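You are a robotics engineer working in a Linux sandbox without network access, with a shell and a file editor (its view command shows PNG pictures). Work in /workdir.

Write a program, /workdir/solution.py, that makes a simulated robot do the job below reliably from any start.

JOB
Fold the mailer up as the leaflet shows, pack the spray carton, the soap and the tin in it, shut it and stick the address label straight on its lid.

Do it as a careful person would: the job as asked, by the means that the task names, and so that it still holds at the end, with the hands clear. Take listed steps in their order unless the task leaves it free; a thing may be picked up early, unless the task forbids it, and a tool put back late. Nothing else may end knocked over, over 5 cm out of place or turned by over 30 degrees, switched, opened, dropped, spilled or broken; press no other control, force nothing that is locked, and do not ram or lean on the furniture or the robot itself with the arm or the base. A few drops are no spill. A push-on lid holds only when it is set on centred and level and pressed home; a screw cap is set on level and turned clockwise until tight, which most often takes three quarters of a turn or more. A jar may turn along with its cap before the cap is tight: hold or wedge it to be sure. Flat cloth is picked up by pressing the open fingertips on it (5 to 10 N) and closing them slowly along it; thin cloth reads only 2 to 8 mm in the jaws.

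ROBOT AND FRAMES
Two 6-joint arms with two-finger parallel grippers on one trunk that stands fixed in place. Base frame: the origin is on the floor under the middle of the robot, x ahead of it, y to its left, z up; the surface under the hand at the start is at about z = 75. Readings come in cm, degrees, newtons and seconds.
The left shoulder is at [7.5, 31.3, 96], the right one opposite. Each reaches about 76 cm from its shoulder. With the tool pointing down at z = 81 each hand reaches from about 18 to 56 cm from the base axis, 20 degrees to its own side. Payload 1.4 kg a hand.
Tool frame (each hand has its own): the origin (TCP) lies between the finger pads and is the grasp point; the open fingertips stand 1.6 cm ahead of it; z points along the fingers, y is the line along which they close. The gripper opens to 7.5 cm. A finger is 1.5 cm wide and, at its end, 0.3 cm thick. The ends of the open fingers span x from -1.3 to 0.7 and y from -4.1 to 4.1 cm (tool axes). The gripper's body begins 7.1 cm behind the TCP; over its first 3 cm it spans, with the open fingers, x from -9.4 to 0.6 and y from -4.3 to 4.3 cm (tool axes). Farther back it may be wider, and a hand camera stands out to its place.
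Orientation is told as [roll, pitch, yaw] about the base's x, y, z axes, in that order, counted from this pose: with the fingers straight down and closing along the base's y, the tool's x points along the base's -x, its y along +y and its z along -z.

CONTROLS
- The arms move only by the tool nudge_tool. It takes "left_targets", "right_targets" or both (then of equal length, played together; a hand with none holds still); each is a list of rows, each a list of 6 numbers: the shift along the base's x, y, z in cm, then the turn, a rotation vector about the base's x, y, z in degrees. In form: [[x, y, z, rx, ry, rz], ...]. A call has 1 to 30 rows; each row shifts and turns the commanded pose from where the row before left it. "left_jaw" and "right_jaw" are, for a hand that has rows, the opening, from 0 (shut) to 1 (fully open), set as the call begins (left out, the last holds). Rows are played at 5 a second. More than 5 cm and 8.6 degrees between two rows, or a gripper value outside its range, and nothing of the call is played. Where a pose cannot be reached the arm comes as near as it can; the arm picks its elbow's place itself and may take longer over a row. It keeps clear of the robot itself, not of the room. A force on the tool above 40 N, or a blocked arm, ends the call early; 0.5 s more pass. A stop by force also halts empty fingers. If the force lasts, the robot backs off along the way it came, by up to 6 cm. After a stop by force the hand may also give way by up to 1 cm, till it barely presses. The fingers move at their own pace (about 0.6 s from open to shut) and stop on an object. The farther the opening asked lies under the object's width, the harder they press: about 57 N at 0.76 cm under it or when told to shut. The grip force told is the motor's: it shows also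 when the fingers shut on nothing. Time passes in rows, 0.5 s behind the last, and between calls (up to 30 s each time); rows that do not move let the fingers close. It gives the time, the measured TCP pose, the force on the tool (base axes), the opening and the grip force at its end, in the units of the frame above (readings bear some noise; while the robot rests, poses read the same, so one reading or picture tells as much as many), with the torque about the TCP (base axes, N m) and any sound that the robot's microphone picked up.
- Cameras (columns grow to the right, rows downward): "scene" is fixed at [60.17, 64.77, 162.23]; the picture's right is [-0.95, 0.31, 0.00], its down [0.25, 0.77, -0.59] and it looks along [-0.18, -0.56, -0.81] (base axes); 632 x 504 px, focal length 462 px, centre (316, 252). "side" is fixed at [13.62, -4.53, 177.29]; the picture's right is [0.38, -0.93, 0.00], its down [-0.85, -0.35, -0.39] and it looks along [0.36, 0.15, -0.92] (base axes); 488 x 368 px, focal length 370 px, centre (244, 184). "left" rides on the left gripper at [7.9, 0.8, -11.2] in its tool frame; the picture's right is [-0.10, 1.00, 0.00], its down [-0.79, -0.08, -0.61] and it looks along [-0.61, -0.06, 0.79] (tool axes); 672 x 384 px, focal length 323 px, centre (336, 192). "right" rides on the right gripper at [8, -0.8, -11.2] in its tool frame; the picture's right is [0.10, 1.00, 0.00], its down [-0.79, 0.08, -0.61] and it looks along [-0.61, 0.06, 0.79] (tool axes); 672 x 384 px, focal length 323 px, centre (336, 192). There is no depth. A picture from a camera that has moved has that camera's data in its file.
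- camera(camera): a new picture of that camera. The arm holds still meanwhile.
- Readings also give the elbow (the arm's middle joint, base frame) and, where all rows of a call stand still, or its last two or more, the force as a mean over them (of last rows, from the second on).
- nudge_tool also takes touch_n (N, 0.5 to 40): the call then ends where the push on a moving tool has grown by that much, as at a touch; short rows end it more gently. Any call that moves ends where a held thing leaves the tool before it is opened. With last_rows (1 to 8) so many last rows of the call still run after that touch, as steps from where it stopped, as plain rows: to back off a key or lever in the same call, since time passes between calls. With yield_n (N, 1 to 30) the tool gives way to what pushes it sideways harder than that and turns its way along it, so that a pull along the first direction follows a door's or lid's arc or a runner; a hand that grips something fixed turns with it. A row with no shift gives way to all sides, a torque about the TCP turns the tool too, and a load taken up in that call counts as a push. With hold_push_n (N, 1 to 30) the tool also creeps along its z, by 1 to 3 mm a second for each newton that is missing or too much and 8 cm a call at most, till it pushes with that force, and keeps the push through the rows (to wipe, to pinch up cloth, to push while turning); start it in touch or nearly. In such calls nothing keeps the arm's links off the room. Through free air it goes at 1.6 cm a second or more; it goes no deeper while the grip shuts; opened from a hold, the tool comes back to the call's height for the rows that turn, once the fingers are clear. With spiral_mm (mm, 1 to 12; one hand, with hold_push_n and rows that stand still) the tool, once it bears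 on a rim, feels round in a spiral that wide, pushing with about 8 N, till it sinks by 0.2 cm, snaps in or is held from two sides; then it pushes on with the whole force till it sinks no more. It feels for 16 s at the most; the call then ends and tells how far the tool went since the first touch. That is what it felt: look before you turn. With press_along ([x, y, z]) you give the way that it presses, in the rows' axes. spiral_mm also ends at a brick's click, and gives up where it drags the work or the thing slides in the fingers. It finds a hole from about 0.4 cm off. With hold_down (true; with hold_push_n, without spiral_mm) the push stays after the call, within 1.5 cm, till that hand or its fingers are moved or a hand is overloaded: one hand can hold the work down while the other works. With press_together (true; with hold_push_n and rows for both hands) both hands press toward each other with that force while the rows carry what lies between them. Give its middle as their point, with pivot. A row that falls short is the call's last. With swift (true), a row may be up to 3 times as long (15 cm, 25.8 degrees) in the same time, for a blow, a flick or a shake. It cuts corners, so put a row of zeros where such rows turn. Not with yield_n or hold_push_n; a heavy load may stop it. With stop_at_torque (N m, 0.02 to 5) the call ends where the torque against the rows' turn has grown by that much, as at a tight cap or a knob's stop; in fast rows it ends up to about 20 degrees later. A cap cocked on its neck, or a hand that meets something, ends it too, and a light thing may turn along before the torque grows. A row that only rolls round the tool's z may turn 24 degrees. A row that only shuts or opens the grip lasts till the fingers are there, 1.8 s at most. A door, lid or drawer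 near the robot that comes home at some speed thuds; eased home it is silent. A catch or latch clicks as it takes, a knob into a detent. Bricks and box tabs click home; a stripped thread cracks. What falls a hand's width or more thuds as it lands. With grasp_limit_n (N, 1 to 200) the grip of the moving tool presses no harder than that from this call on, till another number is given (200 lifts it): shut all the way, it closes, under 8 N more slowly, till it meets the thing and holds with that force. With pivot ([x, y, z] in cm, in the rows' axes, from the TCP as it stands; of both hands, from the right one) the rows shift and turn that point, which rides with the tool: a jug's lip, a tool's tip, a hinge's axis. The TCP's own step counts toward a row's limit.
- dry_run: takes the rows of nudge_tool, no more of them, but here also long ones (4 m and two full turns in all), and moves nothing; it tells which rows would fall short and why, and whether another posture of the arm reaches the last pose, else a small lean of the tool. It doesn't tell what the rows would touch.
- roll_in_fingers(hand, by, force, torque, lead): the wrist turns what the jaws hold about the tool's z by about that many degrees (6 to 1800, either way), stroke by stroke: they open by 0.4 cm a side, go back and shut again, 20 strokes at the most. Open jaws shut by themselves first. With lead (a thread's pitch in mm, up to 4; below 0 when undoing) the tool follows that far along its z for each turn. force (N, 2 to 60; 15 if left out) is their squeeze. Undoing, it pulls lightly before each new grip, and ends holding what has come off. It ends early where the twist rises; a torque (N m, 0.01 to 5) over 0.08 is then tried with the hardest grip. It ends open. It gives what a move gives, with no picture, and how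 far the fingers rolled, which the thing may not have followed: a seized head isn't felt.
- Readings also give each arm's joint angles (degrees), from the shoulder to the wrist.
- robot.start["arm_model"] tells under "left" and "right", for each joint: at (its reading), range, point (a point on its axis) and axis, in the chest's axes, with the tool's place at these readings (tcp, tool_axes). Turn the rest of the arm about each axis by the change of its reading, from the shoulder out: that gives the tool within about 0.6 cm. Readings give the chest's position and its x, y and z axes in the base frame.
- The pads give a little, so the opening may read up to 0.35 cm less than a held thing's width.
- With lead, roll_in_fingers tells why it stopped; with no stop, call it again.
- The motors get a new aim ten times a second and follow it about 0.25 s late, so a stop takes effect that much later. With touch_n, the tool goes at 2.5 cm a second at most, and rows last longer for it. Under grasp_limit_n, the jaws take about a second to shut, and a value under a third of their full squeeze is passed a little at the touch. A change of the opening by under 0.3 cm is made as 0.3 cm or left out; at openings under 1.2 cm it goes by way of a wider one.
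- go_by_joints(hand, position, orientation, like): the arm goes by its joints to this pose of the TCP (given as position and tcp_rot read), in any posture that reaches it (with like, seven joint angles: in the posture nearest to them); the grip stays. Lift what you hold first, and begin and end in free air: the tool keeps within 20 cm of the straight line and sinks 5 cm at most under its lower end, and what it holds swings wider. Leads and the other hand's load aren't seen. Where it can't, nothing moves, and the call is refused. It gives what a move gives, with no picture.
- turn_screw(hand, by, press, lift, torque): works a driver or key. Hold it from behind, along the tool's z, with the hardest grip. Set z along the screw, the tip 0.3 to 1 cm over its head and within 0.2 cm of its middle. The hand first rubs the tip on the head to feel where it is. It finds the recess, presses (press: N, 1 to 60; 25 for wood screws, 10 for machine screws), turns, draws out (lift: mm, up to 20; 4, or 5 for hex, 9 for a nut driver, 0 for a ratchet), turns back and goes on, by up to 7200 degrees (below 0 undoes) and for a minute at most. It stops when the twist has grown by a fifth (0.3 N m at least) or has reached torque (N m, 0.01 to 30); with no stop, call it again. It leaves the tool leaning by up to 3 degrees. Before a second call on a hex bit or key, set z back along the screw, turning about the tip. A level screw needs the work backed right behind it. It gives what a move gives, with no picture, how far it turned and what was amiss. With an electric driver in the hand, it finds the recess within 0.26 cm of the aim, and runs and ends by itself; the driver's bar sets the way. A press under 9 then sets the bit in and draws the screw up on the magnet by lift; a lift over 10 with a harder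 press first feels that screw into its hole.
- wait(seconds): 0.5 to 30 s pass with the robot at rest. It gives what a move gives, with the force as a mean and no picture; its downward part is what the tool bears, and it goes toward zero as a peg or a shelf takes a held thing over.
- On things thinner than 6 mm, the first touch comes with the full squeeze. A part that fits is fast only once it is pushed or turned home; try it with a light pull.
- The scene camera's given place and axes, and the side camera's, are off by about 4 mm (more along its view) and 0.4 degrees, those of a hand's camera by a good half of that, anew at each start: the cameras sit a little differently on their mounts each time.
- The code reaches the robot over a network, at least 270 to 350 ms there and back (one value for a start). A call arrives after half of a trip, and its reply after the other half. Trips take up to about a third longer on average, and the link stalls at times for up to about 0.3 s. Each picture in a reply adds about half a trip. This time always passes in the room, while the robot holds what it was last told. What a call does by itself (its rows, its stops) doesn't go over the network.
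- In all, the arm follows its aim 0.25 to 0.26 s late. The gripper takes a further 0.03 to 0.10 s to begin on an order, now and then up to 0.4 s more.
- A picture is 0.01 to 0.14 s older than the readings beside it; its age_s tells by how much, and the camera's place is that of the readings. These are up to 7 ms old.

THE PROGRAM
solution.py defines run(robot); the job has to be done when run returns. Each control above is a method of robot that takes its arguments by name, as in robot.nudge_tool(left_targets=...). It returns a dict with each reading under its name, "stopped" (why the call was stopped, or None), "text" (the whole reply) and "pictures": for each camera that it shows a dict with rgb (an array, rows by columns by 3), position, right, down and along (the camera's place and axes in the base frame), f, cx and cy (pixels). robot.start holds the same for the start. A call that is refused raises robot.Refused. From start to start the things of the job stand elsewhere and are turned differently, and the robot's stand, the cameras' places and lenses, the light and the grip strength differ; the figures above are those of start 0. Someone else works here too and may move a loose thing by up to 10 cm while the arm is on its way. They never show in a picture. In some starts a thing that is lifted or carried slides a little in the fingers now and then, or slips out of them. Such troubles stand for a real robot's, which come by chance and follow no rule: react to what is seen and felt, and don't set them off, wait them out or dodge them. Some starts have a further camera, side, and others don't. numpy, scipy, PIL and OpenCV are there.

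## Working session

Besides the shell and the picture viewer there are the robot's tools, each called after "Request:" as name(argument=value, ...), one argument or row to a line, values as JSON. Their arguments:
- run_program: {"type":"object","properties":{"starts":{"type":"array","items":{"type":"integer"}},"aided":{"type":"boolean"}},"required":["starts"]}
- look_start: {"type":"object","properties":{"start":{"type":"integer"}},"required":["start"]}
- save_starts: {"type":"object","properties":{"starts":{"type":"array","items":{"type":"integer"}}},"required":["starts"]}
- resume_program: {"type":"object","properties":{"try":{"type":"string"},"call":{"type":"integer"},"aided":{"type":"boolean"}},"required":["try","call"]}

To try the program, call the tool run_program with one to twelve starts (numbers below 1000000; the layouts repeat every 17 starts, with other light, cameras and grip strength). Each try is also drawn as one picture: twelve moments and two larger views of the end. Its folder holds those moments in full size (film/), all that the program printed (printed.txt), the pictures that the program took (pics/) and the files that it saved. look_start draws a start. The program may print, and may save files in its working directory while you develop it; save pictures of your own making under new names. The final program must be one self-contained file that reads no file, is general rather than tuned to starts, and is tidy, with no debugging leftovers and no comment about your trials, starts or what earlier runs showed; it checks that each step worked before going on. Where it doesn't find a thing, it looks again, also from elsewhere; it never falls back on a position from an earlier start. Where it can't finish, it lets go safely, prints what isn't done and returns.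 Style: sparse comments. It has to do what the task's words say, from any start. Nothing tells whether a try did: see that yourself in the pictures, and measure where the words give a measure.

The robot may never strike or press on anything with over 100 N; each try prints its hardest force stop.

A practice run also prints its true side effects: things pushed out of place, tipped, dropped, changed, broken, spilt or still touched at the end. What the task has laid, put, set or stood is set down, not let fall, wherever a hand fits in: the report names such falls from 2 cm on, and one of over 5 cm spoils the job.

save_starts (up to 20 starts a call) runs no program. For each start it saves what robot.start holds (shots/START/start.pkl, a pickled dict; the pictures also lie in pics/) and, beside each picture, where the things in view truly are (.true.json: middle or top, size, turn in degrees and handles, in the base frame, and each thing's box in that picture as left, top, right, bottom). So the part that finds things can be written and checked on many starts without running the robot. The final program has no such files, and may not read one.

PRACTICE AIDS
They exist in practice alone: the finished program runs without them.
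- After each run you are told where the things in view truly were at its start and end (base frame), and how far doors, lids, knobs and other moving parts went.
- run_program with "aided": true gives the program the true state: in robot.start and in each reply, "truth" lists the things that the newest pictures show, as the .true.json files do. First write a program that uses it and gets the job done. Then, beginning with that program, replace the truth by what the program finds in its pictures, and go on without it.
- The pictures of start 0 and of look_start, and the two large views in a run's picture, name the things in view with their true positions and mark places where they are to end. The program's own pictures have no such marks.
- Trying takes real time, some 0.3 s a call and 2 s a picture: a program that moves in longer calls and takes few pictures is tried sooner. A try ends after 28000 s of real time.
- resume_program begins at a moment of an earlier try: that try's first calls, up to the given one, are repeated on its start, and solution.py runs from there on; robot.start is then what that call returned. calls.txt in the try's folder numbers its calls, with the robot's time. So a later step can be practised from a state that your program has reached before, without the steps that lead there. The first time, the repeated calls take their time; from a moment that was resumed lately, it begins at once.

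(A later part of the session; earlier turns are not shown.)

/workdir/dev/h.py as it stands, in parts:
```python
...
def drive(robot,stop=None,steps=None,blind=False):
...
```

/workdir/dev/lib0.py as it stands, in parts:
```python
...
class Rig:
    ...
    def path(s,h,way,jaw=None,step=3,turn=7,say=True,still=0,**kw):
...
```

View /tmp/m.png

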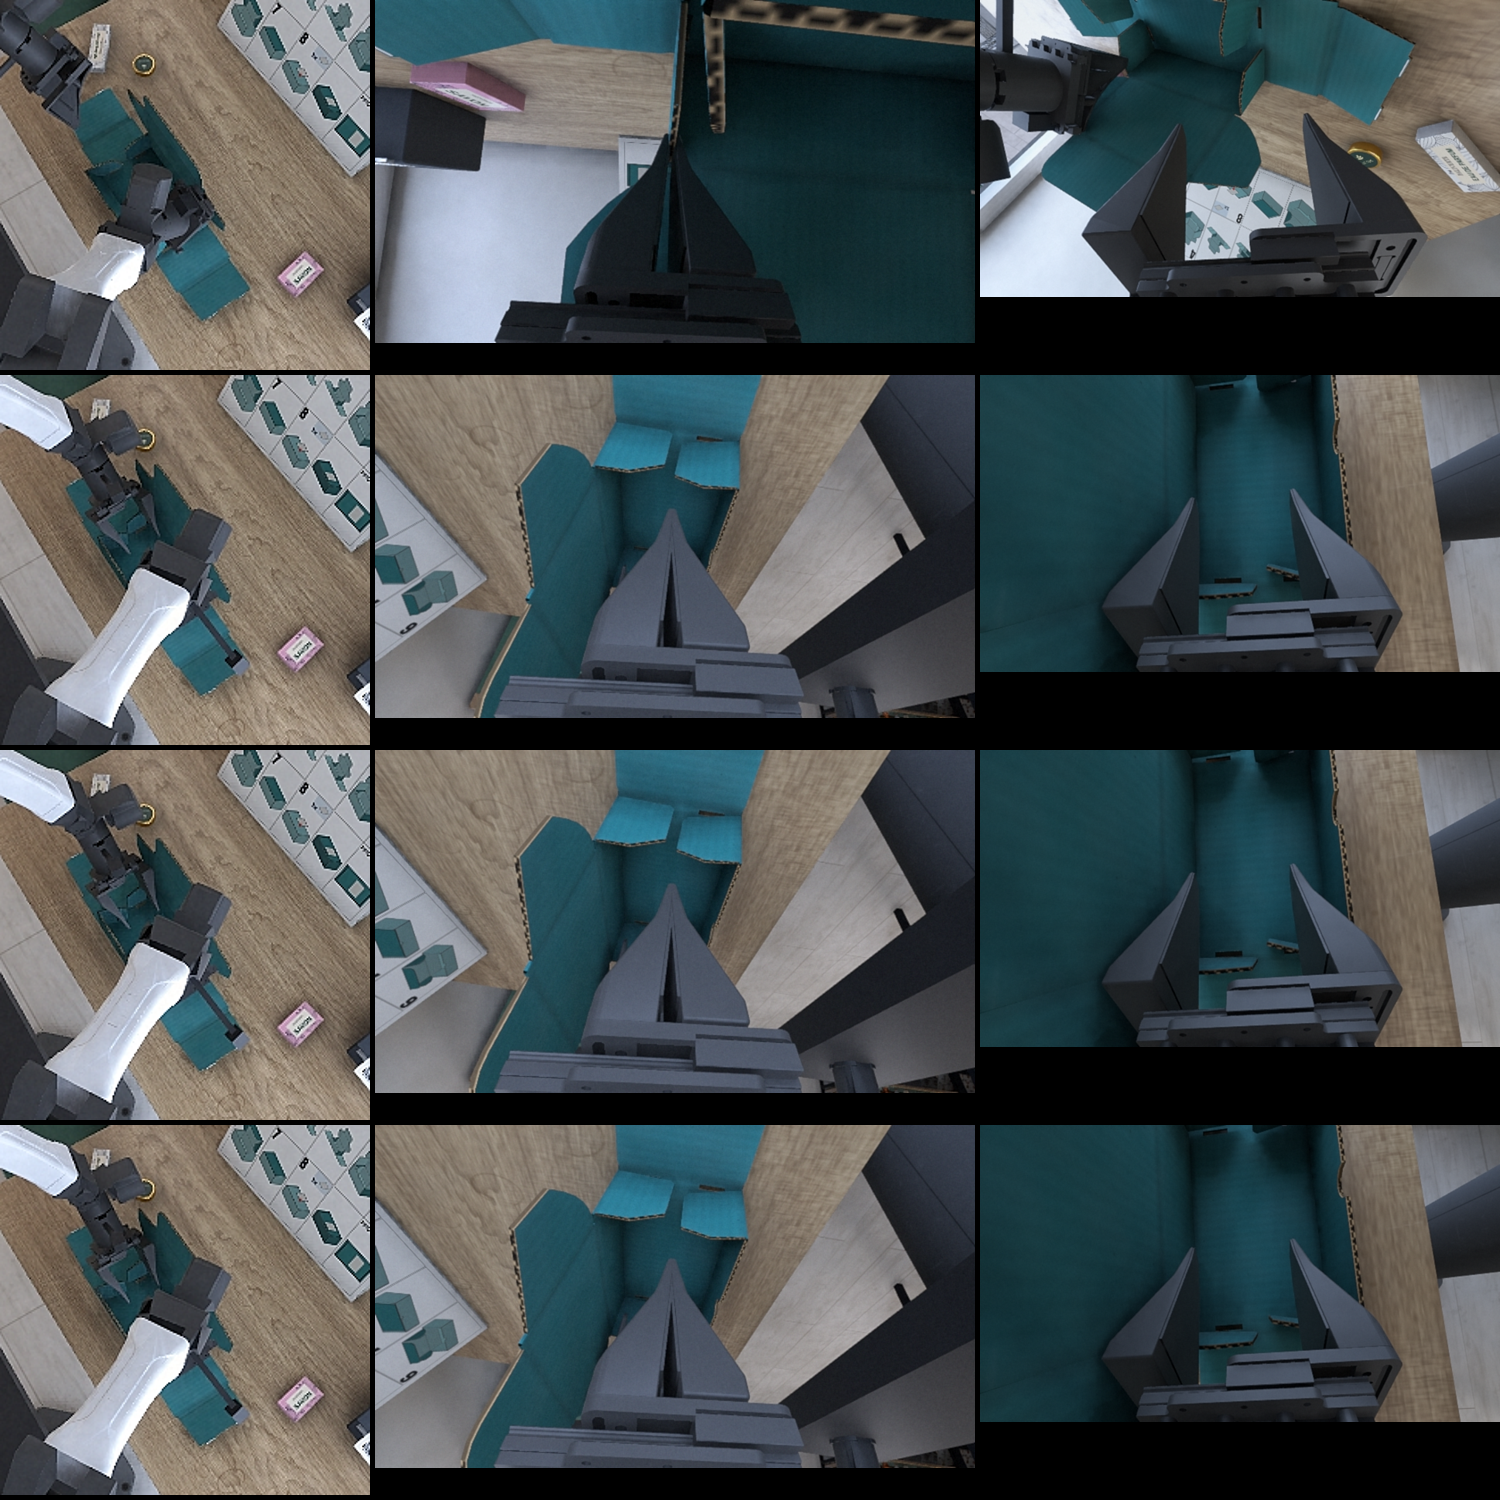

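```bash
cd /workdir; sed -n 80,140p dev/h.py; cat /tmp/seg.sh /tmp/scan.sh; sed -n 345,409p runs/129_start285/calls.txt | awk '{printf "%s:%s ",$1,$2}'
```

```text
    if isinstance(spy,Spy):
        t=spy.T.get('address label'); p=true_pose(spy.T)
        spy.say(f' label {spy.n}',m and (np.round(g.local(m.origin()+m.axes()@M.X*M.PINCH),1),float(round(m['yaw']-g.mailer['yaw'],1)),round(m['pitch']),round(m['roll']),m.support[0],round(m.support[1],2)),'true',t and (np.round(M.rz(-p['yaw'])@(np.array(t['centre'])-[p['x'],p['y'],75]),1),round(M.wrap(t['yaw']+90-p['yaw']),1)))
    return m
M.Labeller.see_label=see
def folder(run,start=''): return glob.glob(f'/workdir/runs/{int(run):03d}_start{start}'+'*'*(start==''))[0]
def load_log(d):
    L=pickle.load(open(d+'/log.pkl','rb')); fs=sorted((f for f in glob.glob(d+'/pics/*.png')),key=lambda f:int(os.path.basename(f).split('_')[0]))
    for e,f in zip(L,fs[len(fs)-len(L):]): e['file']=f; assert e['name'] in f
    return L
def load_view(dirname,e,bias=None):
    import cv2
    rig=e['rig']; rig.gap=lambda h:rig.last[h+'_finger_gap']
    if bias is not None: rig.bias=bias
    for h,a in rig.arms.items(): a.bias=rig.bias[h]; sg=1 if h=='left' else -1; a.lean,a.middle=M.vec(.2*sg,-.9,0),M.vec(38,15*sg,85)
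    v=M.View(e['name'],dict(e['pic'],rgb=cv2.imread(e['file'])[...,::-1]),rig); v.n=e['n']
    return v
def lookup(start):
    best=(9,)
    for f in sorted(glob.glob('/workdir/runs/*/hist.pkl'),reverse=True):
        if int(f.split('/')[-2][:3])<119: break
        try: H=pickle.load(open(f,'rb'))
        except Exception: continue
        for call,(i,g,T) in H.items():
            if abs(g.last['t']-start['t'])<8:
                d=max(np.abs(np.subtract(g.last[k],start[k])).max() for k in('left_position','right_position'))
                if d<best[0]: best=(d,call,i,g,T,f)
    print(best[:2],best[-1],start['t'],start['left_position'],start['right_position'])
    if best[0]>.6: raise SystemExit('no mark')
    return best[1:5]
def flat_steps(g): return [(f.__name__,*a) for _,L in g.steps() for f,*a in L]
def drive(robot,stop=None,steps=None,blind=False):
    spy=Spy(robot); marks={}; first=0
    if robot.start['t']>1:
        spy.n,first,g,spy.T=lookup(robot.start); g.robot=spy; g.carrier=None
    else:
        g=M.Job(spy)
        if blind: g.fixed=['scene']; spy.say('== no side camera')
    def mark(i):
        c=copy.copy(g); c.robot=None; c.views=None; c.last={k:v for k,v in g.last.items() if k!='pictures'}; marks[spy.n]=copy.deepcopy((i,c,spy.T))
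    try:
        L=steps or flat_steps(g)[first:]
        for i,(name,*args) in enumerate(L):
            if stop in (name,*[getattr(a,'__name__',0) for a in args]): break
            mark(first+i); spy.say('==',getattr(name,'__name__',name),*[getattr(a,'name',getattr(a,'__name__',a)) for a in args],'call',spy.n,'t',round(spy.t),'|',spy.state())
            (getattr(g,name) if isinstance(name,str) else lambda *a:name(g,*a))(*args)
        else: i+=1
        mark(first+i); spy.say('== end call',spy.n,'t',round(spy.t),'real',round(time.time()-spy.t0),'|',spy.state())
    except Exception as e: spy.say('== EXC call',spy.n,repr(e),[f'{f.name}:{f.lineno}' for f in traceback.extract_tb(e.__traceback__)[1:] if f.name not in('play','go','hover','perform','row','solve')],'|',spy.state())
    finally: pickle.dump(spy.log,open('log.pkl','wb')); pickle.dump(marks,open('hist.pkl','wb'))
class Fake:
    class Refused(Exception): pass
    def __init__(s,n):
        s.start=pickle.load(open(f'/workdir/shots/{n}/start.pkl','rb')); s.n=n
        s.T={t['name']:t for f in glob.glob(f'/workdir/shots/{n}/pics/*.true.json') for t in json.load(open(f))['things']}
        s.r=dict(s.start,text='t:',stopped=None); s.arm={h:M.Arm(s.start,h) for h in('left','right')}
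    def nudge_tool(s,**k):
        r=s.r=dict(s.r)
        for h,a in s.arm.items():
            p,R=a.read(r); p=p-R@M.TIP; q=np.array(r[h+'_joint angles'])[M.JOINTS]
            for d in k.get(h+'_targets',[]): p=p+d[:3]; R=M.rotmat(d[3:])@R; q=a.ik(p+R@M.TIP,R,q,0,False)[0]
#!/bin/bash
awk -v a=$3 -v b=$4 '{ if (match($0,/^#[0-9]+|@[0-9]+ |call [0-9]+|!! [0-9]+/)) { s=substr($0,RSTART,RLENGTH); gsub(/[^0-9]/,"",s); n=s+0 } if(n>=a&&n<=b) print }' /workdir/runs/$1_start$2/o.txt | sed -E 's/  */ /g; s/\[ /[/g; s/ \]/]/g; s/\.( |\])/\1/g' | cut -c1-190
#!/bin/bash
for d in /workdir/runs/$1_*; do echo "## $(basename $d) $(grep -c 'no side' $d/o.txt)b | $(grep -E 'L1[67][0-9] .*\| F ' $d/o.txt | sed -E 's/.*\| F //' | tr '\n' ';') | lab $(grep ' label' $d/o.txt | tail -1 | sed -E 's/.*true //; s/array//; s/  */ /g')"; grep -E '!!|let go|EXC' $d/o.txt | grep -v heard | sed -E 's/; the commanded pose.*//; s/  */ /g' | cut -c1-190 | head -${2:-8}; grep '^== ' $d/o.txt | grep -v 'let go\|no side' | sed -E 's/^== (insist )?([a-z_A-Z]+).* call ([0-9]+).*/\2 \3/' | awk '{if(NR>1)printf "%s:%d ",substr(n,1,7),$2-c; n=$1;c=$2}END{print ""}'; done
345:580.3 346:581.7 347:582.9 348:584.8 349:588.0 350:589.8 351:591.0 352:594.0 353:595.6 354:597.0 355:598.3 356:600.1 357:603.3 358:605.1 359:606.4 360:608.8 361:610.4 362:611.9 363:613.1 364:614.9 365:618.1 366:620.0 367:621.0 368:623.4 369:625.1 370:626.5 371:627.7 372:629.5 373:632.8 374:634.6 375:635.6 376:638.0 377:639.6 378:641.1 379:642.3 380:644.1 381:647.4 382:649.2 383:650.4 384:652.9 385:654.5 386:655.9 387:657.1 388:659.0 389:662.2 390:664.1 391:665.3 392:667.7 393:669.3 394:670.8 395:672.0 396:673.8 397:677.0 398:678.9 399:680.1 400:682.5 401:684.1 402:685.8 403:688.0 404:689.2 405:691.3 406:692.7 407:694.1 408:696.2 409:700.5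 
```

View /workdir/runs/129_start285/film/10_615s.png

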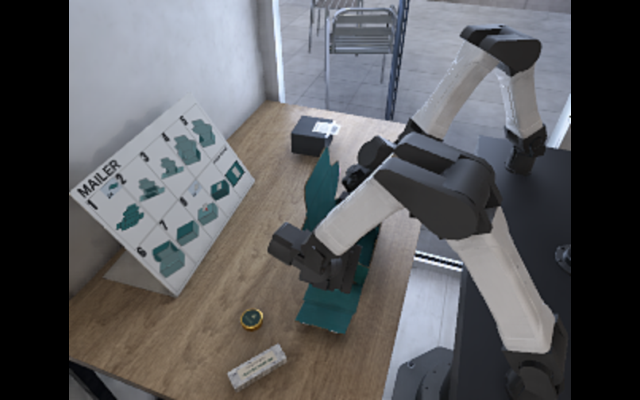

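```bash
cd /workdir; cat > solution.py <<'E'
import sys; sys.path.insert(0,'/workdir/dev'); import h
def run(robot):
    h.drive(robot,stop='unbar')
E
nproc
```

```text
2
```

Request:
run_program(
  starts=[285,302,319,336],
  aided=true,
)

```text
start 285: the program ran to its end; ended at 568 s after 348 calls; force stops 0; side effects: order box right side is still touched; order box right inner is still touched; order box left dust is still touched; order box left back ear is still touched; picture: runs/130_start285/film.png
truly, at the start (base frame, cm): mailer middle [43.5, -3.3, 75.1], turned -96.0 degrees; spray carton middle [43.5, 29.9, 75.9], turned -137.0 degrees; mailer inside top [43.9, -3.3, 75.3], turned -96.0 degrees; soap middle [67.0, -25.2, 75.8], turned 6.0 degrees; tin middle [62.4, 20.8, 75.8], turned 147.0 degrees; address label middle [61.2, -37.2, 82.5], turned -86.0 degrees; mailer left front ear middle [35.7, 9.5, 75.1], turned to -0.0 degrees (shut 90.0, open 0.0); mailer left outer wall middle [44.8, 10.0, 75.1], turned to -0.0 degrees (shut 90.0, open 0.0); mailer left wall top middle [45.1, 13.7, 75.1], turned to 0.0 degrees (shut 90.0, open 0.0); mailer front wall middle [34.4, -2.4, 75.1], turned to 0.0 degrees (shut 90.0, open 0.0); mailer left inner wall middle [45.5, 17.4, 75.1], turned to 0.0 degrees (shut 90.0, open 0.0); mailer left back ear middle [53.6, 7.8, 75.1], turned to 0.0 degrees (shut 90.0, open 0.0); mailer right front ear middle [33.4, -14.4, 75.1], turned to -0.0 degrees (shut 90.0, open 0.0); mailer back wall middle [52.6, -4.2, 75.1], turned to -0.0 degrees (shut 90.0, open 0.0); mailer right inner wall middle [41.5, -24.0, 75.1], turned to 0.0 degrees (shut 90.0, open 0.0); mailer right outer wall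 middle [42.2, -16.5, 75.1], turned to -0.0 degrees (shut 90.0, open 0.0)
truly, at the end (base frame, cm): mailer middle [42.0, 2.7, 75.2], turned -88.0 degrees; spray carton middle [49.5, 36.5, 75.9], turned -128.0 degrees; mailer inside top [42.4, 2.7, 75.3], turned -88.0 degrees; soap middle [56.0, -23.4, 75.8], turned 10.0 degrees; tin middle [55.2, 28.2, 75.8], turned 154.0 degrees; address label middle [61.2, -37.2, 82.5], turned -86.0 degrees; mailer right outer wall middle [42.4, -7.1, 78.6], turned to 89.6 degrees (shut 90.0, open 0.0); mailer right inner wall middle [42.4, -6.5, 78.7], turned to 90.5 degrees (shut 90.0, open 0.0); mailer right back ear middle [45.8, -6.7, 78.6], turned to 89.5 degrees (shut 90.0, open 0.0); mailer right front ear middle [39.2, -6.9, 78.6], turned to 89.5 degrees (shut 90.0, open 0.0); mailer right wall top middle [42.4, -6.8, 82.1], turned to 89.9 degrees (shut 90.0, open 0.0); mailer left back ear middle [45.0, 12.6, 78.6], turned to 84.1 degrees (shut 90.0, open 0.0); mailer left front ear middle [38.4, 12.1, 78.6], turned to 89.0 degrees (shut 90.0, open 0.0); mailer back wall middle [47.9, 2.9, 78.6], turned to 85.6 degrees (shut 90.0, open 0.0); mailer front wall middle [36.2, 2.5, 78.6], turned to 87.8 degrees (shut 90.0, open 0.0); mailer lid middle [48.7, 3.0, 87.5], turned to -0.2 degrees (shut 90.0, open 0.0)
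truly, parts that move: mailer left front ear turns from 90 (shut) to 0 (open) degrees: -0 at the start, -0 to 172 on the way, 89 at the end; mailer left outer wall turns from 90 (shut) to 0 (open) degrees: -0 at the start, -0.1 to 2.3 on the way, 0.1 at the end; mailer left wall top turns from 90 (shut) to 0 (open) degrees: 0 at the start, 0 to 12.7 on the way, 0.3 at the end; mailer front wall turns from 90 (shut) to 0 (open) degrees: 0 at the start, 0 to 134.2 on the way, 87.8 at the end; mailer left inner wall turns from 90 (shut) to 0 (open) degrees: 0 at the start, 0 to 52 on the way, 22.8 at the end; mailer left back ear turns from 90 (shut) to 0 (open) degrees: 0 at the start, 0 to 172 on the way, 84.1 at the end; mailer right front ear turns from 90 (shut) to 0 (open) degrees: -0 at the start, -1.7 to 172 on the way, 89.5 at the end; mailer back wall turns from 90 (shut) to 0 (open) degrees: -0 at the start, -0.1 to 92.4 on the way, 85.6 at the end

start 302: the program ran to its end; ended at 553 s after 334 calls; force stops 0; side effects: order box right side is still touched; order box right inner is still touched; order box left front ear is still touched; order box left back ear is still touched; picture: runs/130_start302/film.png
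truly, at the start (base frame, cm): mailer middle [43.5, -3.3, 75.1], turned -96.0 degrees; spray carton middle [43.5, 29.9, 75.9], turned -137.0 degrees; mailer inside top [43.9, -3.3, 75.3], turned -96.0 degrees; soap middle [67.0, -25.2, 75.8], turned 6.0 degrees; tin middle [62.4, 20.8, 75.8], turned 147.0 degrees; address label middle [61.2, -37.2, 82.5], turned -86.0 degrees; mailer right front ear middle [33.4, -14.4, 75.1], turned to -0.0 degrees (shut 90.0, open 0.0); mailer left front ear middle [35.7, 9.5, 75.1], turned to -0.0 degrees (shut 90.0, open 0.0); mailer right wall top middle [41.8, -20.3, 75.1], turned to 0.0 degrees (shut 90.0, open 0.0); mailer right outer wall middle [42.2, -16.5, 75.1], turned to -0.0 degrees (shut 90.0, open 0.0); mailer right inner wall middle [41.5, -24.0, 75.1], turned to 0.0 degrees (shut 90.0, open 0.0); mailer front wall middle [34.4, -2.4, 75.1], turned to 0.0 degrees (shut 90.0, open 0.0); mailer left outer wall middle [44.8, 10.0, 75.1], turned to -0.0 degrees (shut 90.0, open 0.0); mailer left wall top middle [45.1, 13.7, 75.1], turned to 0.0 degrees (shut 90.0, open 0.0); mailer left inner wall middle [45.5, 17.4, 75.1], turned to 0.0 degrees (shut 90.0, open 0.0); mailer right back ear middle [51.2, -16.1, 75.1], turned to 0.0 degrees (shut 90.0, open 0.0)
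truly, at the end (base frame, cm): mailer middle [41.1, 3.5, 75.1], turned -90.0 degrees; spray carton middle [49.8, 35.5, 75.9], turned -129.0 degrees; mailer inside top [41.5, 3.5, 75.3], turned -90.0 degrees; soap middle [55.1, -24.0, 75.8], turned 9.0 degrees; tin middle [54.7, 28.3, 75.8], turned 153.0 degrees; address label middle [61.2, -37.2, 82.5], turned -86.0 degrees; mailer right outer wall middle [41.0, -6.3, 78.6], turned to 89.6 degrees (shut 90.0, open 0.0); mailer right inner wall middle [41.0, -5.7, 78.7], turned to 90.3 degrees (shut 90.0, open 0.0); mailer right wall top middle [41.0, -6.0, 82.1], turned to 90.1 degrees (shut 90.0, open 0.0); mailer right front ear middle [37.8, -5.9, 78.6], turned to 89.5 degrees (shut 90.0, open 0.0); mailer left back ear middle [44.6, 13.1, 78.6], turned to 88.6 degrees (shut 90.0, open 0.0); mailer left front ear middle [37.9, 12.9, 78.6], turned to 94.3 degrees (shut 90.0, open 0.0); mailer back wall middle [47.0, 3.5, 78.6], turned to 85.5 degrees (shut 90.0, open 0.0); mailer front wall middle [35.3, 3.6, 78.6], turned to 87.5 degrees (shut 90.0, open 0.0); mailer lid middle [47.7, 3.5, 87.5], turned to -0.1 degrees (shut 90.0, open 0.0); mailer left lid wing middle [47.9, 14.8, 87.5], turned to -1.3 degrees (shut 90.0, open 0.0)
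truly, parts that move: mailer right front ear turns from 90 (shut) to 0 (open) degrees: -0 at the start, -1.8 to 172 on the way, 89.5 at the end; mailer left front ear turns from 90 (shut) to 0 (open) degrees: -0 at the start, -1.6 to 172 on the way, 94.3 at the end; mailer right wall top turns from 90 (shut) to 0 (open) degrees: 0 at the start, 0 to 90.1 on the way, 90.1 at the end; mailer right outer wall turns from 90 (shut) to 0 (open) degrees: -0 at the start, -0.1 to 90.7 on the way, 89.6 at the end; mailer right inner wall turns from 90 (shut) to 0 (open) degrees: 0 at the start, 0 to 110.7 on the way, 90.3 at the end; mailer front wall turns from 90 (shut) to 0 (open) degrees: 0 at the start, 0 to 135.2 on the way, 87.5 at the end; mailer left outer wall turns from 90 (shut) to 0 (open) degrees: -0 at the start, -0 to 2.6 on the way, 0.1 at the end; mailer left wall top turns from 90 (shut) to 0 (open) degrees: 0 at the start, -0.1 to 13 on the way, -0.1 at the end

start 319: the program ran to its end; ended at 553 s after 328 calls; force stops 0; side effects: order box right side is still touched; order box right inner is still touched; order box left front ear is still touched; order box left back ear is still touched; picture: runs/130_start319/film.png
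truly, at the start (base frame, cm): mailer middle [43.5, -3.3, 75.1], turned -96.0 degrees; spray carton middle [43.5, 29.9, 75.9], turned -137.0 degrees; mailer inside top [43.9, -3.3, 75.3], turned -96.0 degrees; soap middle [67.0, -25.2, 75.8], turned 6.0 degrees; tin middle [62.4, 20.8, 75.8], turned 147.0 degrees; address label middle [61.2, -37.2, 82.5], turned -86.0 degrees; mailer left front ear middle [35.7, 9.5, 75.1], turned to -0.0 degrees (shut 90.0, open 0.0); mailer left outer wall middle [44.8, 10.0, 75.1], turned to -0.0 degrees (shut 90.0, open 0.0); mailer left wall top middle [45.1, 13.7, 75.1], turned to 0.0 degrees (shut 90.0, open 0.0); mailer front wall middle [34.4, -2.4, 75.1], turned to 0.0 degrees (shut 90.0, open 0.0); mailer left inner wall middle [45.5, 17.4, 75.1], turned to 0.0 degrees (shut 90.0, open 0.0); mailer left back ear middle [53.6, 7.8, 75.1], turned to 0.0 degrees (shut 90.0, open 0.0); mailer right front ear middle [33.4, -14.4, 75.1], turned to -0.0 degrees (shut 90.0, open 0.0); mailer back wall middle [52.6, -4.2, 75.1], turned to -0.0 degrees (shut 90.0, open 0.0); mailer right inner wall middle [41.5, -24.0, 75.1], turned to 0.0 degrees (shut 90.0, open 0.0); mailer right outer wall middle [42.2, -16.5, 75.1], turned to -0.0 degrees (shut 90.0, open 0.0)
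truly, at the end (base frame, cm): mailer middle [41.2, 3.0, 75.2], turned -90.0 degrees; spray carton middle [49.8, 36.3, 75.9], turned -129.0 degrees; mailer inside top [41.6, 3.0, 75.3], turned -90.0 degrees; soap middle [55.7, -23.9, 75.8], turned 9.0 degrees; tin middle [54.9, 28.1, 75.8], turned 153.0 degrees; address label middle [61.2, -37.2, 82.5], turned -86.0 degrees; mailer right outer wall middle [41.2, -6.9, 78.6], turned to 89.6 degrees (shut 90.0, open 0.0); mailer right inner wall middle [41.2, -6.2, 78.7], turned to 90.3 degrees (shut 90.0, open 0.0); mailer right wall top middle [41.2, -6.5, 82.1], turned to 90.1 degrees (shut 90.0, open 0.0); mailer right front ear middle [37.9, -6.5, 78.6], turned to 89.5 degrees (shut 90.0, open 0.0); mailer left front ear middle [38.0, 12.5, 78.6], turned to 90.1 degrees (shut 90.0, open 0.0); mailer left back ear middle [44.6, 12.5, 78.6], turned to 88.2 degrees (shut 90.0, open 0.0); mailer back wall middle [47.1, 3.0, 78.6], turned to 86.5 degrees (shut 90.0, open 0.0); mailer front wall middle [35.4, 3.0, 78.6], turned to 87.0 degrees (shut 90.0, open 0.0); mailer lid middle [47.7, 3.0, 87.5], turned to -0.4 degrees (shut 90.0, open 0.0); mailer left lid wing middle [47.7, 14.2, 87.5], turned to 0.1 degrees (shut 90.0, open 0.0)
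truly, parts that move: mailer left front ear turns from 90 (shut) to 0 (open) degrees: -0 at the start, -0.6 to 172 on the way, 90.1 at the end; mailer left outer wall turns from 90 (shut) to 0 (open) degrees: -0 at the start, -0 to 2.1 on the way, 0.3 at the end; mailer left wall top turns from 90 (shut) to 0 (open) degrees: 0 at the start, 0 to 14.5 on the way, 1.9 at the end; mailer front wall turns from 90 (shut) to 0 (open) degrees: 0 at the start, 0 to 134.6 on the way, 87 at the end; mailer left inner wall turns from 90 (shut) to 0 (open) degrees: 0 at the start, 0 to 49.5 on the way, 21.2 at the end; mailer left back ear turns from 90 (shut) to 0 (open) degrees: 0 at the start, 0 to 172 on the way, 88.2 at the end; mailer right front ear turns from 90 (shut) to 0 (open) degrees: -0 at the start, -1.6 to 172 on the way, 89.5 at the end; mailer back wall turns from 90 (shut) to 0 (open) degrees: -0 at the start, -0 to 92.4 on the way, 86.5 at the end

start 336: the program ran to its end; ended at 567 s after 330 calls; force stops 0; side effects: order box right side is still touched; order box right inner is still touched; order box left front ear is still touched; order box left dust is still touched; order box left back ear is still touched; picture: runs/130_start336/film.png
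truly, at the start (base frame, cm): mailer middle [43.5, -3.3, 75.1], turned -96.0 degrees; spray carton middle [43.5, 29.9, 75.9], turned -137.0 degrees; mailer inside top [43.9, -3.3, 75.3], turned -96.0 degrees; soap middle [67.0, -25.2, 75.8], turned 6.0 degrees; tin middle [62.4, 20.8, 75.8], turned 147.0 degrees; address label middle [61.2, -37.2, 82.5], turned -86.0 degrees; mailer left front ear middle [35.7, 9.5, 75.1], turned to -0.0 degrees (shut 90.0, open 0.0); mailer front wall middle [34.4, -2.4, 75.1], turned to 0.0 degrees (shut 90.0, open 0.0); mailer left outer wall middle [44.8, 10.0, 75.1], turned to -0.0 degrees (shut 90.0, open 0.0); mailer left wall top middle [45.1, 13.7, 75.1], turned to 0.0 degrees (shut 90.0, open 0.0); mailer left inner wall middle [45.5, 17.4, 75.1], turned to 0.0 degrees (shut 90.0, open 0.0); mailer right front ear middle [33.4, -14.4, 75.1], turned to -0.0 degrees (shut 90.0, open 0.0); mailer right inner wall middle [41.5, -24.0, 75.1], turned to 0.0 degrees (shut 90.0, open 0.0); mailer left back ear middle [53.6, 7.8, 75.1], turned to 0.0 degrees (shut 90.0, open 0.0); mailer right wall top middle [41.8, -20.3, 75.1], turned to 0.0 degrees (shut 90.0, open 0.0); mailer back wall middle [52.6, -4.2, 75.1], turned to -0.0 degrees (shut 90.0, open 0.0)
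truly, at the end (base frame, cm): mailer middle [41.1, 3.3, 75.1], turned -89.0 degrees; spray carton middle [49.5, 36.1, 75.9], turned -129.0 degrees; mailer inside top [41.5, 3.3, 75.3], turned -89.0 degrees; soap middle [55.7, -23.7, 75.8], turned 9.0 degrees; tin middle [55.1, 27.5, 75.8], turned 153.0 degrees; address label middle [61.2, -37.2, 82.5], turned -86.0 degrees; mailer right outer wall middle [41.1, -6.6, 78.6], turned to 89.6 degrees (shut 90.0, open 0.0); mailer right inner wall middle [41.1, -5.9, 78.6], turned to 89.8 degrees (shut 90.0, open 0.0); mailer right back ear middle [44.5, -6.2, 78.6], turned to 89.5 degrees (shut 90.0, open 0.0); mailer right wall top middle [41.1, -6.2, 82.0], turned to 90.6 degrees (shut 90.0, open 0.0); mailer right front ear middle [37.9, -6.3, 78.5], turned to 89.5 degrees (shut 90.0, open 0.0); mailer left back ear middle [44.4, 12.9, 78.6], turned to 88.1 degrees (shut 90.0, open 0.0); mailer left front ear middle [37.7, 12.6, 78.5], turned to 92.5 degrees (shut 90.0, open 0.0); mailer back wall middle [47.0, 3.3, 78.6], turned to 85.8 degrees (shut 90.0, open 0.0); mailer front wall middle [35.3, 3.2, 78.6], turned to 88.0 degrees (shut 90.0, open 0.0); mailer lid middle [47.6, 3.3, 87.5], turned to -0.2 degrees (shut 90.0, open 0.0)
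truly, parts that move: mailer left front ear turns from 90 (shut) to 0 (open) degrees: -0 at the start, -0.3 to 172 on the way, 92.5 at the end; mailer front wall turns from 90 (shut) to 0 (open) degrees: 0 at the start, 0 to 134.3 on the way, 88 at the end; mailer left outer wall turns from 90 (shut) to 0 (open) degrees: -0 at the start, -0 to 2.3 on the way, 0.3 at the end; mailer left wall top turns from 90 (shut) to 0 (open) degrees: 0 at the start, 0 to 15.3 on the way, 2.3 at the end; mailer left inner wall turns from 90 (shut) to 0 (open) degrees: 0 at the start, 0 to 45.6 on the way, 19.3 at the end; mailer right front ear turns from 90 (shut) to 0 (open) degrees: -0 at the start, -1.5 to 172 on the way, 89.5 at the end; mailer right inner wall turns from 90 (shut) to 0 (open) degrees: 0 at the start, 0 to 110.5 on the way, 89.8 at the end; mailer left back ear turns from 90 (shut) to 0 (open) degrees: 0 at the start, 0 to 172 on the way, 88.1 at the end
```

```bash
cd /workdir; /tmp/scan.sh 130; grep -n '== ' runs/130_start285/o.txt | cut -c1-80; /tmp/seg.sh 130 285 262 350
```

```text
## 130_start285 0b |  | lab 
survey:20 clear_t:27 drag:27 raise_f:31 raise_f:31 crease_:35 fold_fr:78 bar_wal:80 roll_wa:11 seat_wa:8 
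## 130_start302 0b |  | lab 
survey:20 clear_t:27 drag:27 raise_f:31 raise_f:31 crease_:35 fold_fr:78 bar_wal:66 roll_wa:11 seat_wa:8 
## 130_start319 0b |  | lab 
survey:20 clear_t:27 drag:14 raise_f:31 raise_f:31 crease_:35 fold_fr:78 bar_wal:70 roll_wa:11 seat_wa:11 
## 130_start336 0b |  | lab 
survey:20 clear_t:27 drag:14 raise_f:31 raise_f:31 crease_:35 fold_fr:78 bar_wal:75 roll_wa:11 seat_wa:8 
1:== survey call 0 t 0 |  @43.5,-3.3,-6
18:== clear_table call 20 t 22 |  @43.5,-3.3,-6
46:== drag call 47 t 83 |  @43.5,-3.3,-6
73:== raise_flaps 1 call 74 t 120 |  @35.5,3.1,-1
99:== raise_flaps -1 call 105 t 172 | lbear=96 linn=23 @35.5,3.1,-1
125:== insist crease_back call 136 t 226 | rbear=96 rinn=17 rtop=3 @35.6,3.1,-1
166:== insist fold_front call 171 t 290 | back=47 lbear=90 rbear=89 @41.6,3.0,0
223:== insist bar_walls call 249 t 427 | back=45 front=70 lfear=104 rfear=103 rt
293:== roll_wall -1 call 329 t 528 | back=84 front=85 lbear=86 lfear=97 lwin=-2 
305:== seat_wall -1 call 340 t 554 | lbear=84 lfear=90 rfear=89 rinn=74 rout=89 
315:== end call 348 t 568 real 789 | back=86 front=88 rinn=90 @42.0,2.7,2
#262 grip l 0.2 55.1 @=(42.6, 2.7, 0, 1) back=61 lbear=90
#263 grip r 2.01 0.0 @=(42.7, 2.6, 1, 1)
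#264 L134 r [4.9 -9.4 5.5] e [-0.2 -0.2 -0] F [-4 -2 0] g 2.01 | 
#265 grip r 0.2 55.0 @=(42.7, 2.5, 1, 1) lbear=89
#266 L128 l [4 9.4 5.3] e [-0.2 -0 0] F [3 -1 1] g 0.2 | @=(42.4, 2.4, 1, 1) back=71 lfear=103 rbear=91
#266 L128 r [4 -9.4 5.3] e [-0.3 -0 0] F [3 2 0] g 0.2 | 
#267 L234 l [3.2 9.8 5.3] e [-0.5 -0 -0.1] F [0 -1 -1] g 0.2 | @=(41.4, 2.9, 1, 0) rbear=90
#267 L234 r [3.2 -9 5.3] e [-0.6 0 -0.1] F [3 1 -1] g 0.2 | 
#268 L128 l [2.3 9.4 4.4] e [-0.6 -0.1 -0.1] F [-3 1 12] g 0.2 | @=(41.5, 2.8, 1, 0) rbear=91
#268 L128 r [2.3 -9.4 4.4] e [-0.7 0.1 -0.4] F [-1 0 9] g 0.2 | 
#269 L146 r [2.3 -9.4 4.4] e [-0.6 0 -0.2] F [0 0 1] g 0.2 | rbear=90
#270 grip r 2.01 0.1 
#271 L147 r [3.3 -9.4 5.3] e [0 0.1 0.3] F [1 0 -2] g 2.01 | back=91
#272 grip r 0.19 55.4 rbear=91
#273 L147 r [3.3 -9.4 5.3] e [-0.2 0.1 0] F [0 2 9] g 0.19 | 
#274 L123 l [2.3 9.4 4.4] e [-0.5 -0.1 -0] F [-1 1 4] g 0.2 | back=92
#275 grip l 3.5 0.0 
#276 L124 l [0.3 16.4 13.4] e [-0.1 -0 0.1] F [-6 0 -2] g 3.5 | 
#277 L148 l [-7 15 15] e [0.3 -0.1 0.6] F [4 0 1] g 7.5 | 
 @281 L148 at [40.9 2.6 1] err [-0.6 -0.2 -0] 683 0.96 lfear:95/103 rinn:23/17 rtop:0/5
#282 L150 l [-1.1 4 8] e [-0 -0.3 0.1] F [1 0 3] g 7.5 | @=(41.6, 2.9, 1, 0) lid=-1 lwin=-1 rbear=90
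#283 L151 l [-1.1 4 6.6] e [0.1 -0.1 0.6] F [-1 0 12] g 7.5 | front=72 lfear=109 lid=-2
#284 L156 l [-0.7 4 6.6] e [0.4 -0.2 0.4] F [-3 -4 15] g 6.65 | front=82 lfear=108 lid=-5
#285 L156 l [-0.3 4 6.3] e [0.4 -0.1 0.3] F [-1 -3 19] g 5.88 | front=89 lfear=106 lid=-6 lwin=-2
#286 L156 l [-0.1 4 6.2] e [0.2 -0.1 0.3] F [0 -2 20] g 5.53 | front=91 lbear=88 lfear=104 lid=-4
#287 L157 l [-0.1 4 6.2] e [0.2 0.1 0.2] F [-2 -2 21] g 5.53 | lfear=103
#288 L123 r [3.7 -9.1 5.3] e [-0 -0 0.3] F [0 -1 0] g 0.19 | 
#289 grip r 3.49 0.1 back=90 front=92 lfear=102 lid=-2
#290 L124 r [1.7 -16.1 14.3] e [-0.1 -0.1 -0.1] F [-4 -1 -2] g 3.49 | 
#291 L159 l [-0.1 4 6.2] e [0.3 0.1 0.1] F [1 -1 22] g 5.58 | 
#292 L175 r [-0.5 -13 14] e [-0.3 0 0] F [-6 -3 -2] g 0.0 | 
 @296 L183 at [40.9 2.7 0.5] err [-0.7 -0.2 0.5] 481 0.91 lfear:95/102 rfear:98/103 rinn:23/17 | F 93.4/92.5 B 88.4/89.7
#297 L159 l [-0.2 3.9 6.2] e [0.5 0.2 0.2] F [0 -2 22] g 6.54 | @=(41.6, 2.9, 0, 0) back=83 front=91 lid=0 lwin=-1
 @301 L183 at [40.9 2.7 0.5] err [-0.7 -0.2 0.5] 512 0.9 lfear:95/102 rfear:97/103 rinn:22/17 | F 91.9/91.0 B 82.5/82.7
#302 L159 l [-0.3 3.9 6.3] e [0.6 0.1 0.2] F [3 -1 21] g 6.54 | back=82 front=92
#303 L159 l [-0.3 3.9 6.3] e [0.6 0.1 0.2] F [0 -1 21] g 6.54 | 
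#304 L159 l [-0.4 3.9 6.3] e [0.7 0.1 0.2] F [1 -1 21] g 6.54 | 
#305 L159 l [-0.4 3.9 6.3] e [0.8 0.1 0.2] F [-1 -1 21] g 6.54 | 
#306 L159 l [-0.5 3.9 6.3] e [0.8 0.1 0.2] F [0 -2 22] g 6.54 | 
#307 L159 l [-0.5 3.9 6.3] e [0.9 0 0.2] F [-1 0 21] g 6.56 | back=81 lfear=101
#308 L159 l [-0.6 3.9 6.3] e [1 0.1 0.2] F [-3 1 22] g 6.56 | back=82 lbear=87 lfear=100
#309 L159 l [-0.6 3.9 6.3] e [1 0 0.2] F [-3 0 22] g 6.56 | 
#310 L159 l [-0.7 3.9 6.3] e [1 0.2 0.2] F [-2 0 22] g 6.56 | lfear=99
#311 L159 l [-0.7 3.9 6.3] e [1.1 0.1 0.2] F [-1 0 21] g 6.56 | 
 @315 L183 at [40.9 2.7 0.5] err [-0.7 -0.2 0.5] 526 0.91 rfear:96/103 rtop:-0/5 | F 92.6/91.8 B 81.5/81.7
#316 L159 l [-0.8 3.9 6.3] e [1.1 0.2 0.2] F [-2 1 22] g 6.56 | front=91 lfear=98
#317 L159 l [-0.8 3.9 6.3] e [1 0.2 0.2] F [-3 1 22] g 6.54 | back=84 front=90 lbear=86
#318 L159 l [-0.9 3.9 6.3] e [1 0.1 0.2] F [-3 0 23] g 6.54 | front=89
#319 L159 l [-0.9 3.9 6.3] e [0.9 0.1 0.2] F [-3 0 22] g 6.54 | back=85 front=88 lfear=97
#320 L159 l [-1 3.9 6.3] e [1 0.2 0.2] F [-3 0 23] g 6.56 | lwin=-2
#321 L159 l [-1 3.9 6.3] e [0.9 0.2 0.2] F [-2 0 21] g 6.56 | 
#322 L159 l [-1.1 3.9 6.3] e [1.1 0.2 0.2] F [-3 0 21] g 6.56 | front=87
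#323 L159 l [-1.1 3.9 6.3] e [1.1 0.2 0.2] F [-3 0 21] g 6.56 | 
#324 L159 l [-1.2 3.9 6.3] e [1.2 0.2 0.3] F [-2 1 22] g 6.56 | back=84 front=85
#325 L159 l [-1.2 3.9 6.3] e [1.2 0.2 0.3] F [-3 0 22] g 6.56 | 
 @329 L183 at [41 2.8 0.4] err [-0.6 -0.1 0.4] 566 0.91 rfear:96/103 rtop:-1/5 | F 86.1/85.3 B 84.4/84.5
== roll_wall -1 call 329 t 528 | back=84 front=85 lbear=86 lfear=97 lwin=-2 @41.6,2.9,0
#330 L198 r [-0.5 -26 1.2] e [-0.2 -0 0.2] F [0 0 2] g 0.0 | 
#331 L200 r [-0.5 -22.3 2.3] e [-0.1 -0 0.1] F [3 -2 -2] g 0.0 | rinn=24 rout=2 rtop=8
#332 L200 r [-0.5 -19.9 1.6] e [0.7 -0.4 0.3] F [1 -2 2] g 0.0 | @=(41.5, 2.9, 0, 0) lbear=87 lfear=98 rinn=36 rout=1 rtop=14
#333 L204 r [-0.5 -12.8 9.4] e [0.2 -0.4 0.1] F [-4 -3 1] g 0.0 | @=(41.3, 3.1, -1, 0) lbear=88 lfear=100 rinn=30 rout=57 rtop=12
#334 L205 r [-0.5 -14 8.8] e [0.2 -0.1 0.2] F [3 1 2] g 7.48 | rinn=27 rout=75 rtop=10
#335 L206 r [-0.5 -8.4 6.1] e [0.2 -0.3 -0.1] F [-4 -4 4] g 7.48 | rbear=103 rfear=105 rinn=39 rout=91 rtop=57
#336 L207 r [-0.5 -7.5 5.1] e [0.1 0 -0] F [-3 -4 2] g 5.78 | rbear=97 rfear=103 rinn=37 rtop=76
#337 L207 r [-0.5 -7.7 4.2] e [0.1 0.4 0.1] F [-2 -2 2] g 4.59 | rbear=95 rfear=95 rinn=41 rout=90 rtop=86
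#338 L208 r [3 -8.2 3.6] e [-0.7 0.3 -0.3] F [0 0 3] g 3.81 | @=(41.8, 2.8, 2, 0) back=85 lbear=85 lfear=91 rbear=93 rfear=93 rinn=52 rtop=92
#339 L209 r [3 -9.5 3.2] e [-0.3 0.6 0.1] F [1 3 0] g 1.99 | @=(42.0, 2.7, 2, 0) back=84 front=84 lbear=84 lfear=90 rbear=89 rfear=89 rinn=74 rout=89 rtop=90
#340 grip r 1.97 10.3 
== seat_wall -1 call 340 t 554 | lbear=84 lfear=90 rfear=89 rinn=74 rout=89 rtop=90 @42.0,2.7,2
#341 L214 r [3 -9.5 3.2] e [-0.3 0.6 0.1] F [2 2 1] g 1.97 | 
#342 grip r 0.85 55.1 @=(42.0, 2.7, 3, 0) lfear=89 rbear=90 rfear=90 rinn=110 rout=90 rtop=70
#343 L216 r [3 -9.5 3.2] e [-0.2 0.1 0.4] F [0 4 -1] g 0.92 | 
 !! 344 ['heard: click, click']
#344 L217 r [3 -9.5 2] e [-0.2 -0 -0.7] F [0 3 17] g 0.95 | back=85 front=88 rinn=98 rtop=82
#345 grip r 1.22 0.0 rinn=91 rtop=89
#346 L219 r [3 -9.5 2] e [-0.2 0.1 -0.7] F [-1 0 19] g 1.26 | rinn=90 rtop=90
#347 L221 r [3 -9.5 2.2] e [-0.2 0.3 -0.6] F [2 1 0] g 2.35 | 
#348 grip r 0.88 29.6 @=(42.0, 2.7, 2, 0) back=86
== end call 348 t 568 real 789 | back=86 front=88 rinn=90 @42.0,2.7,2
```

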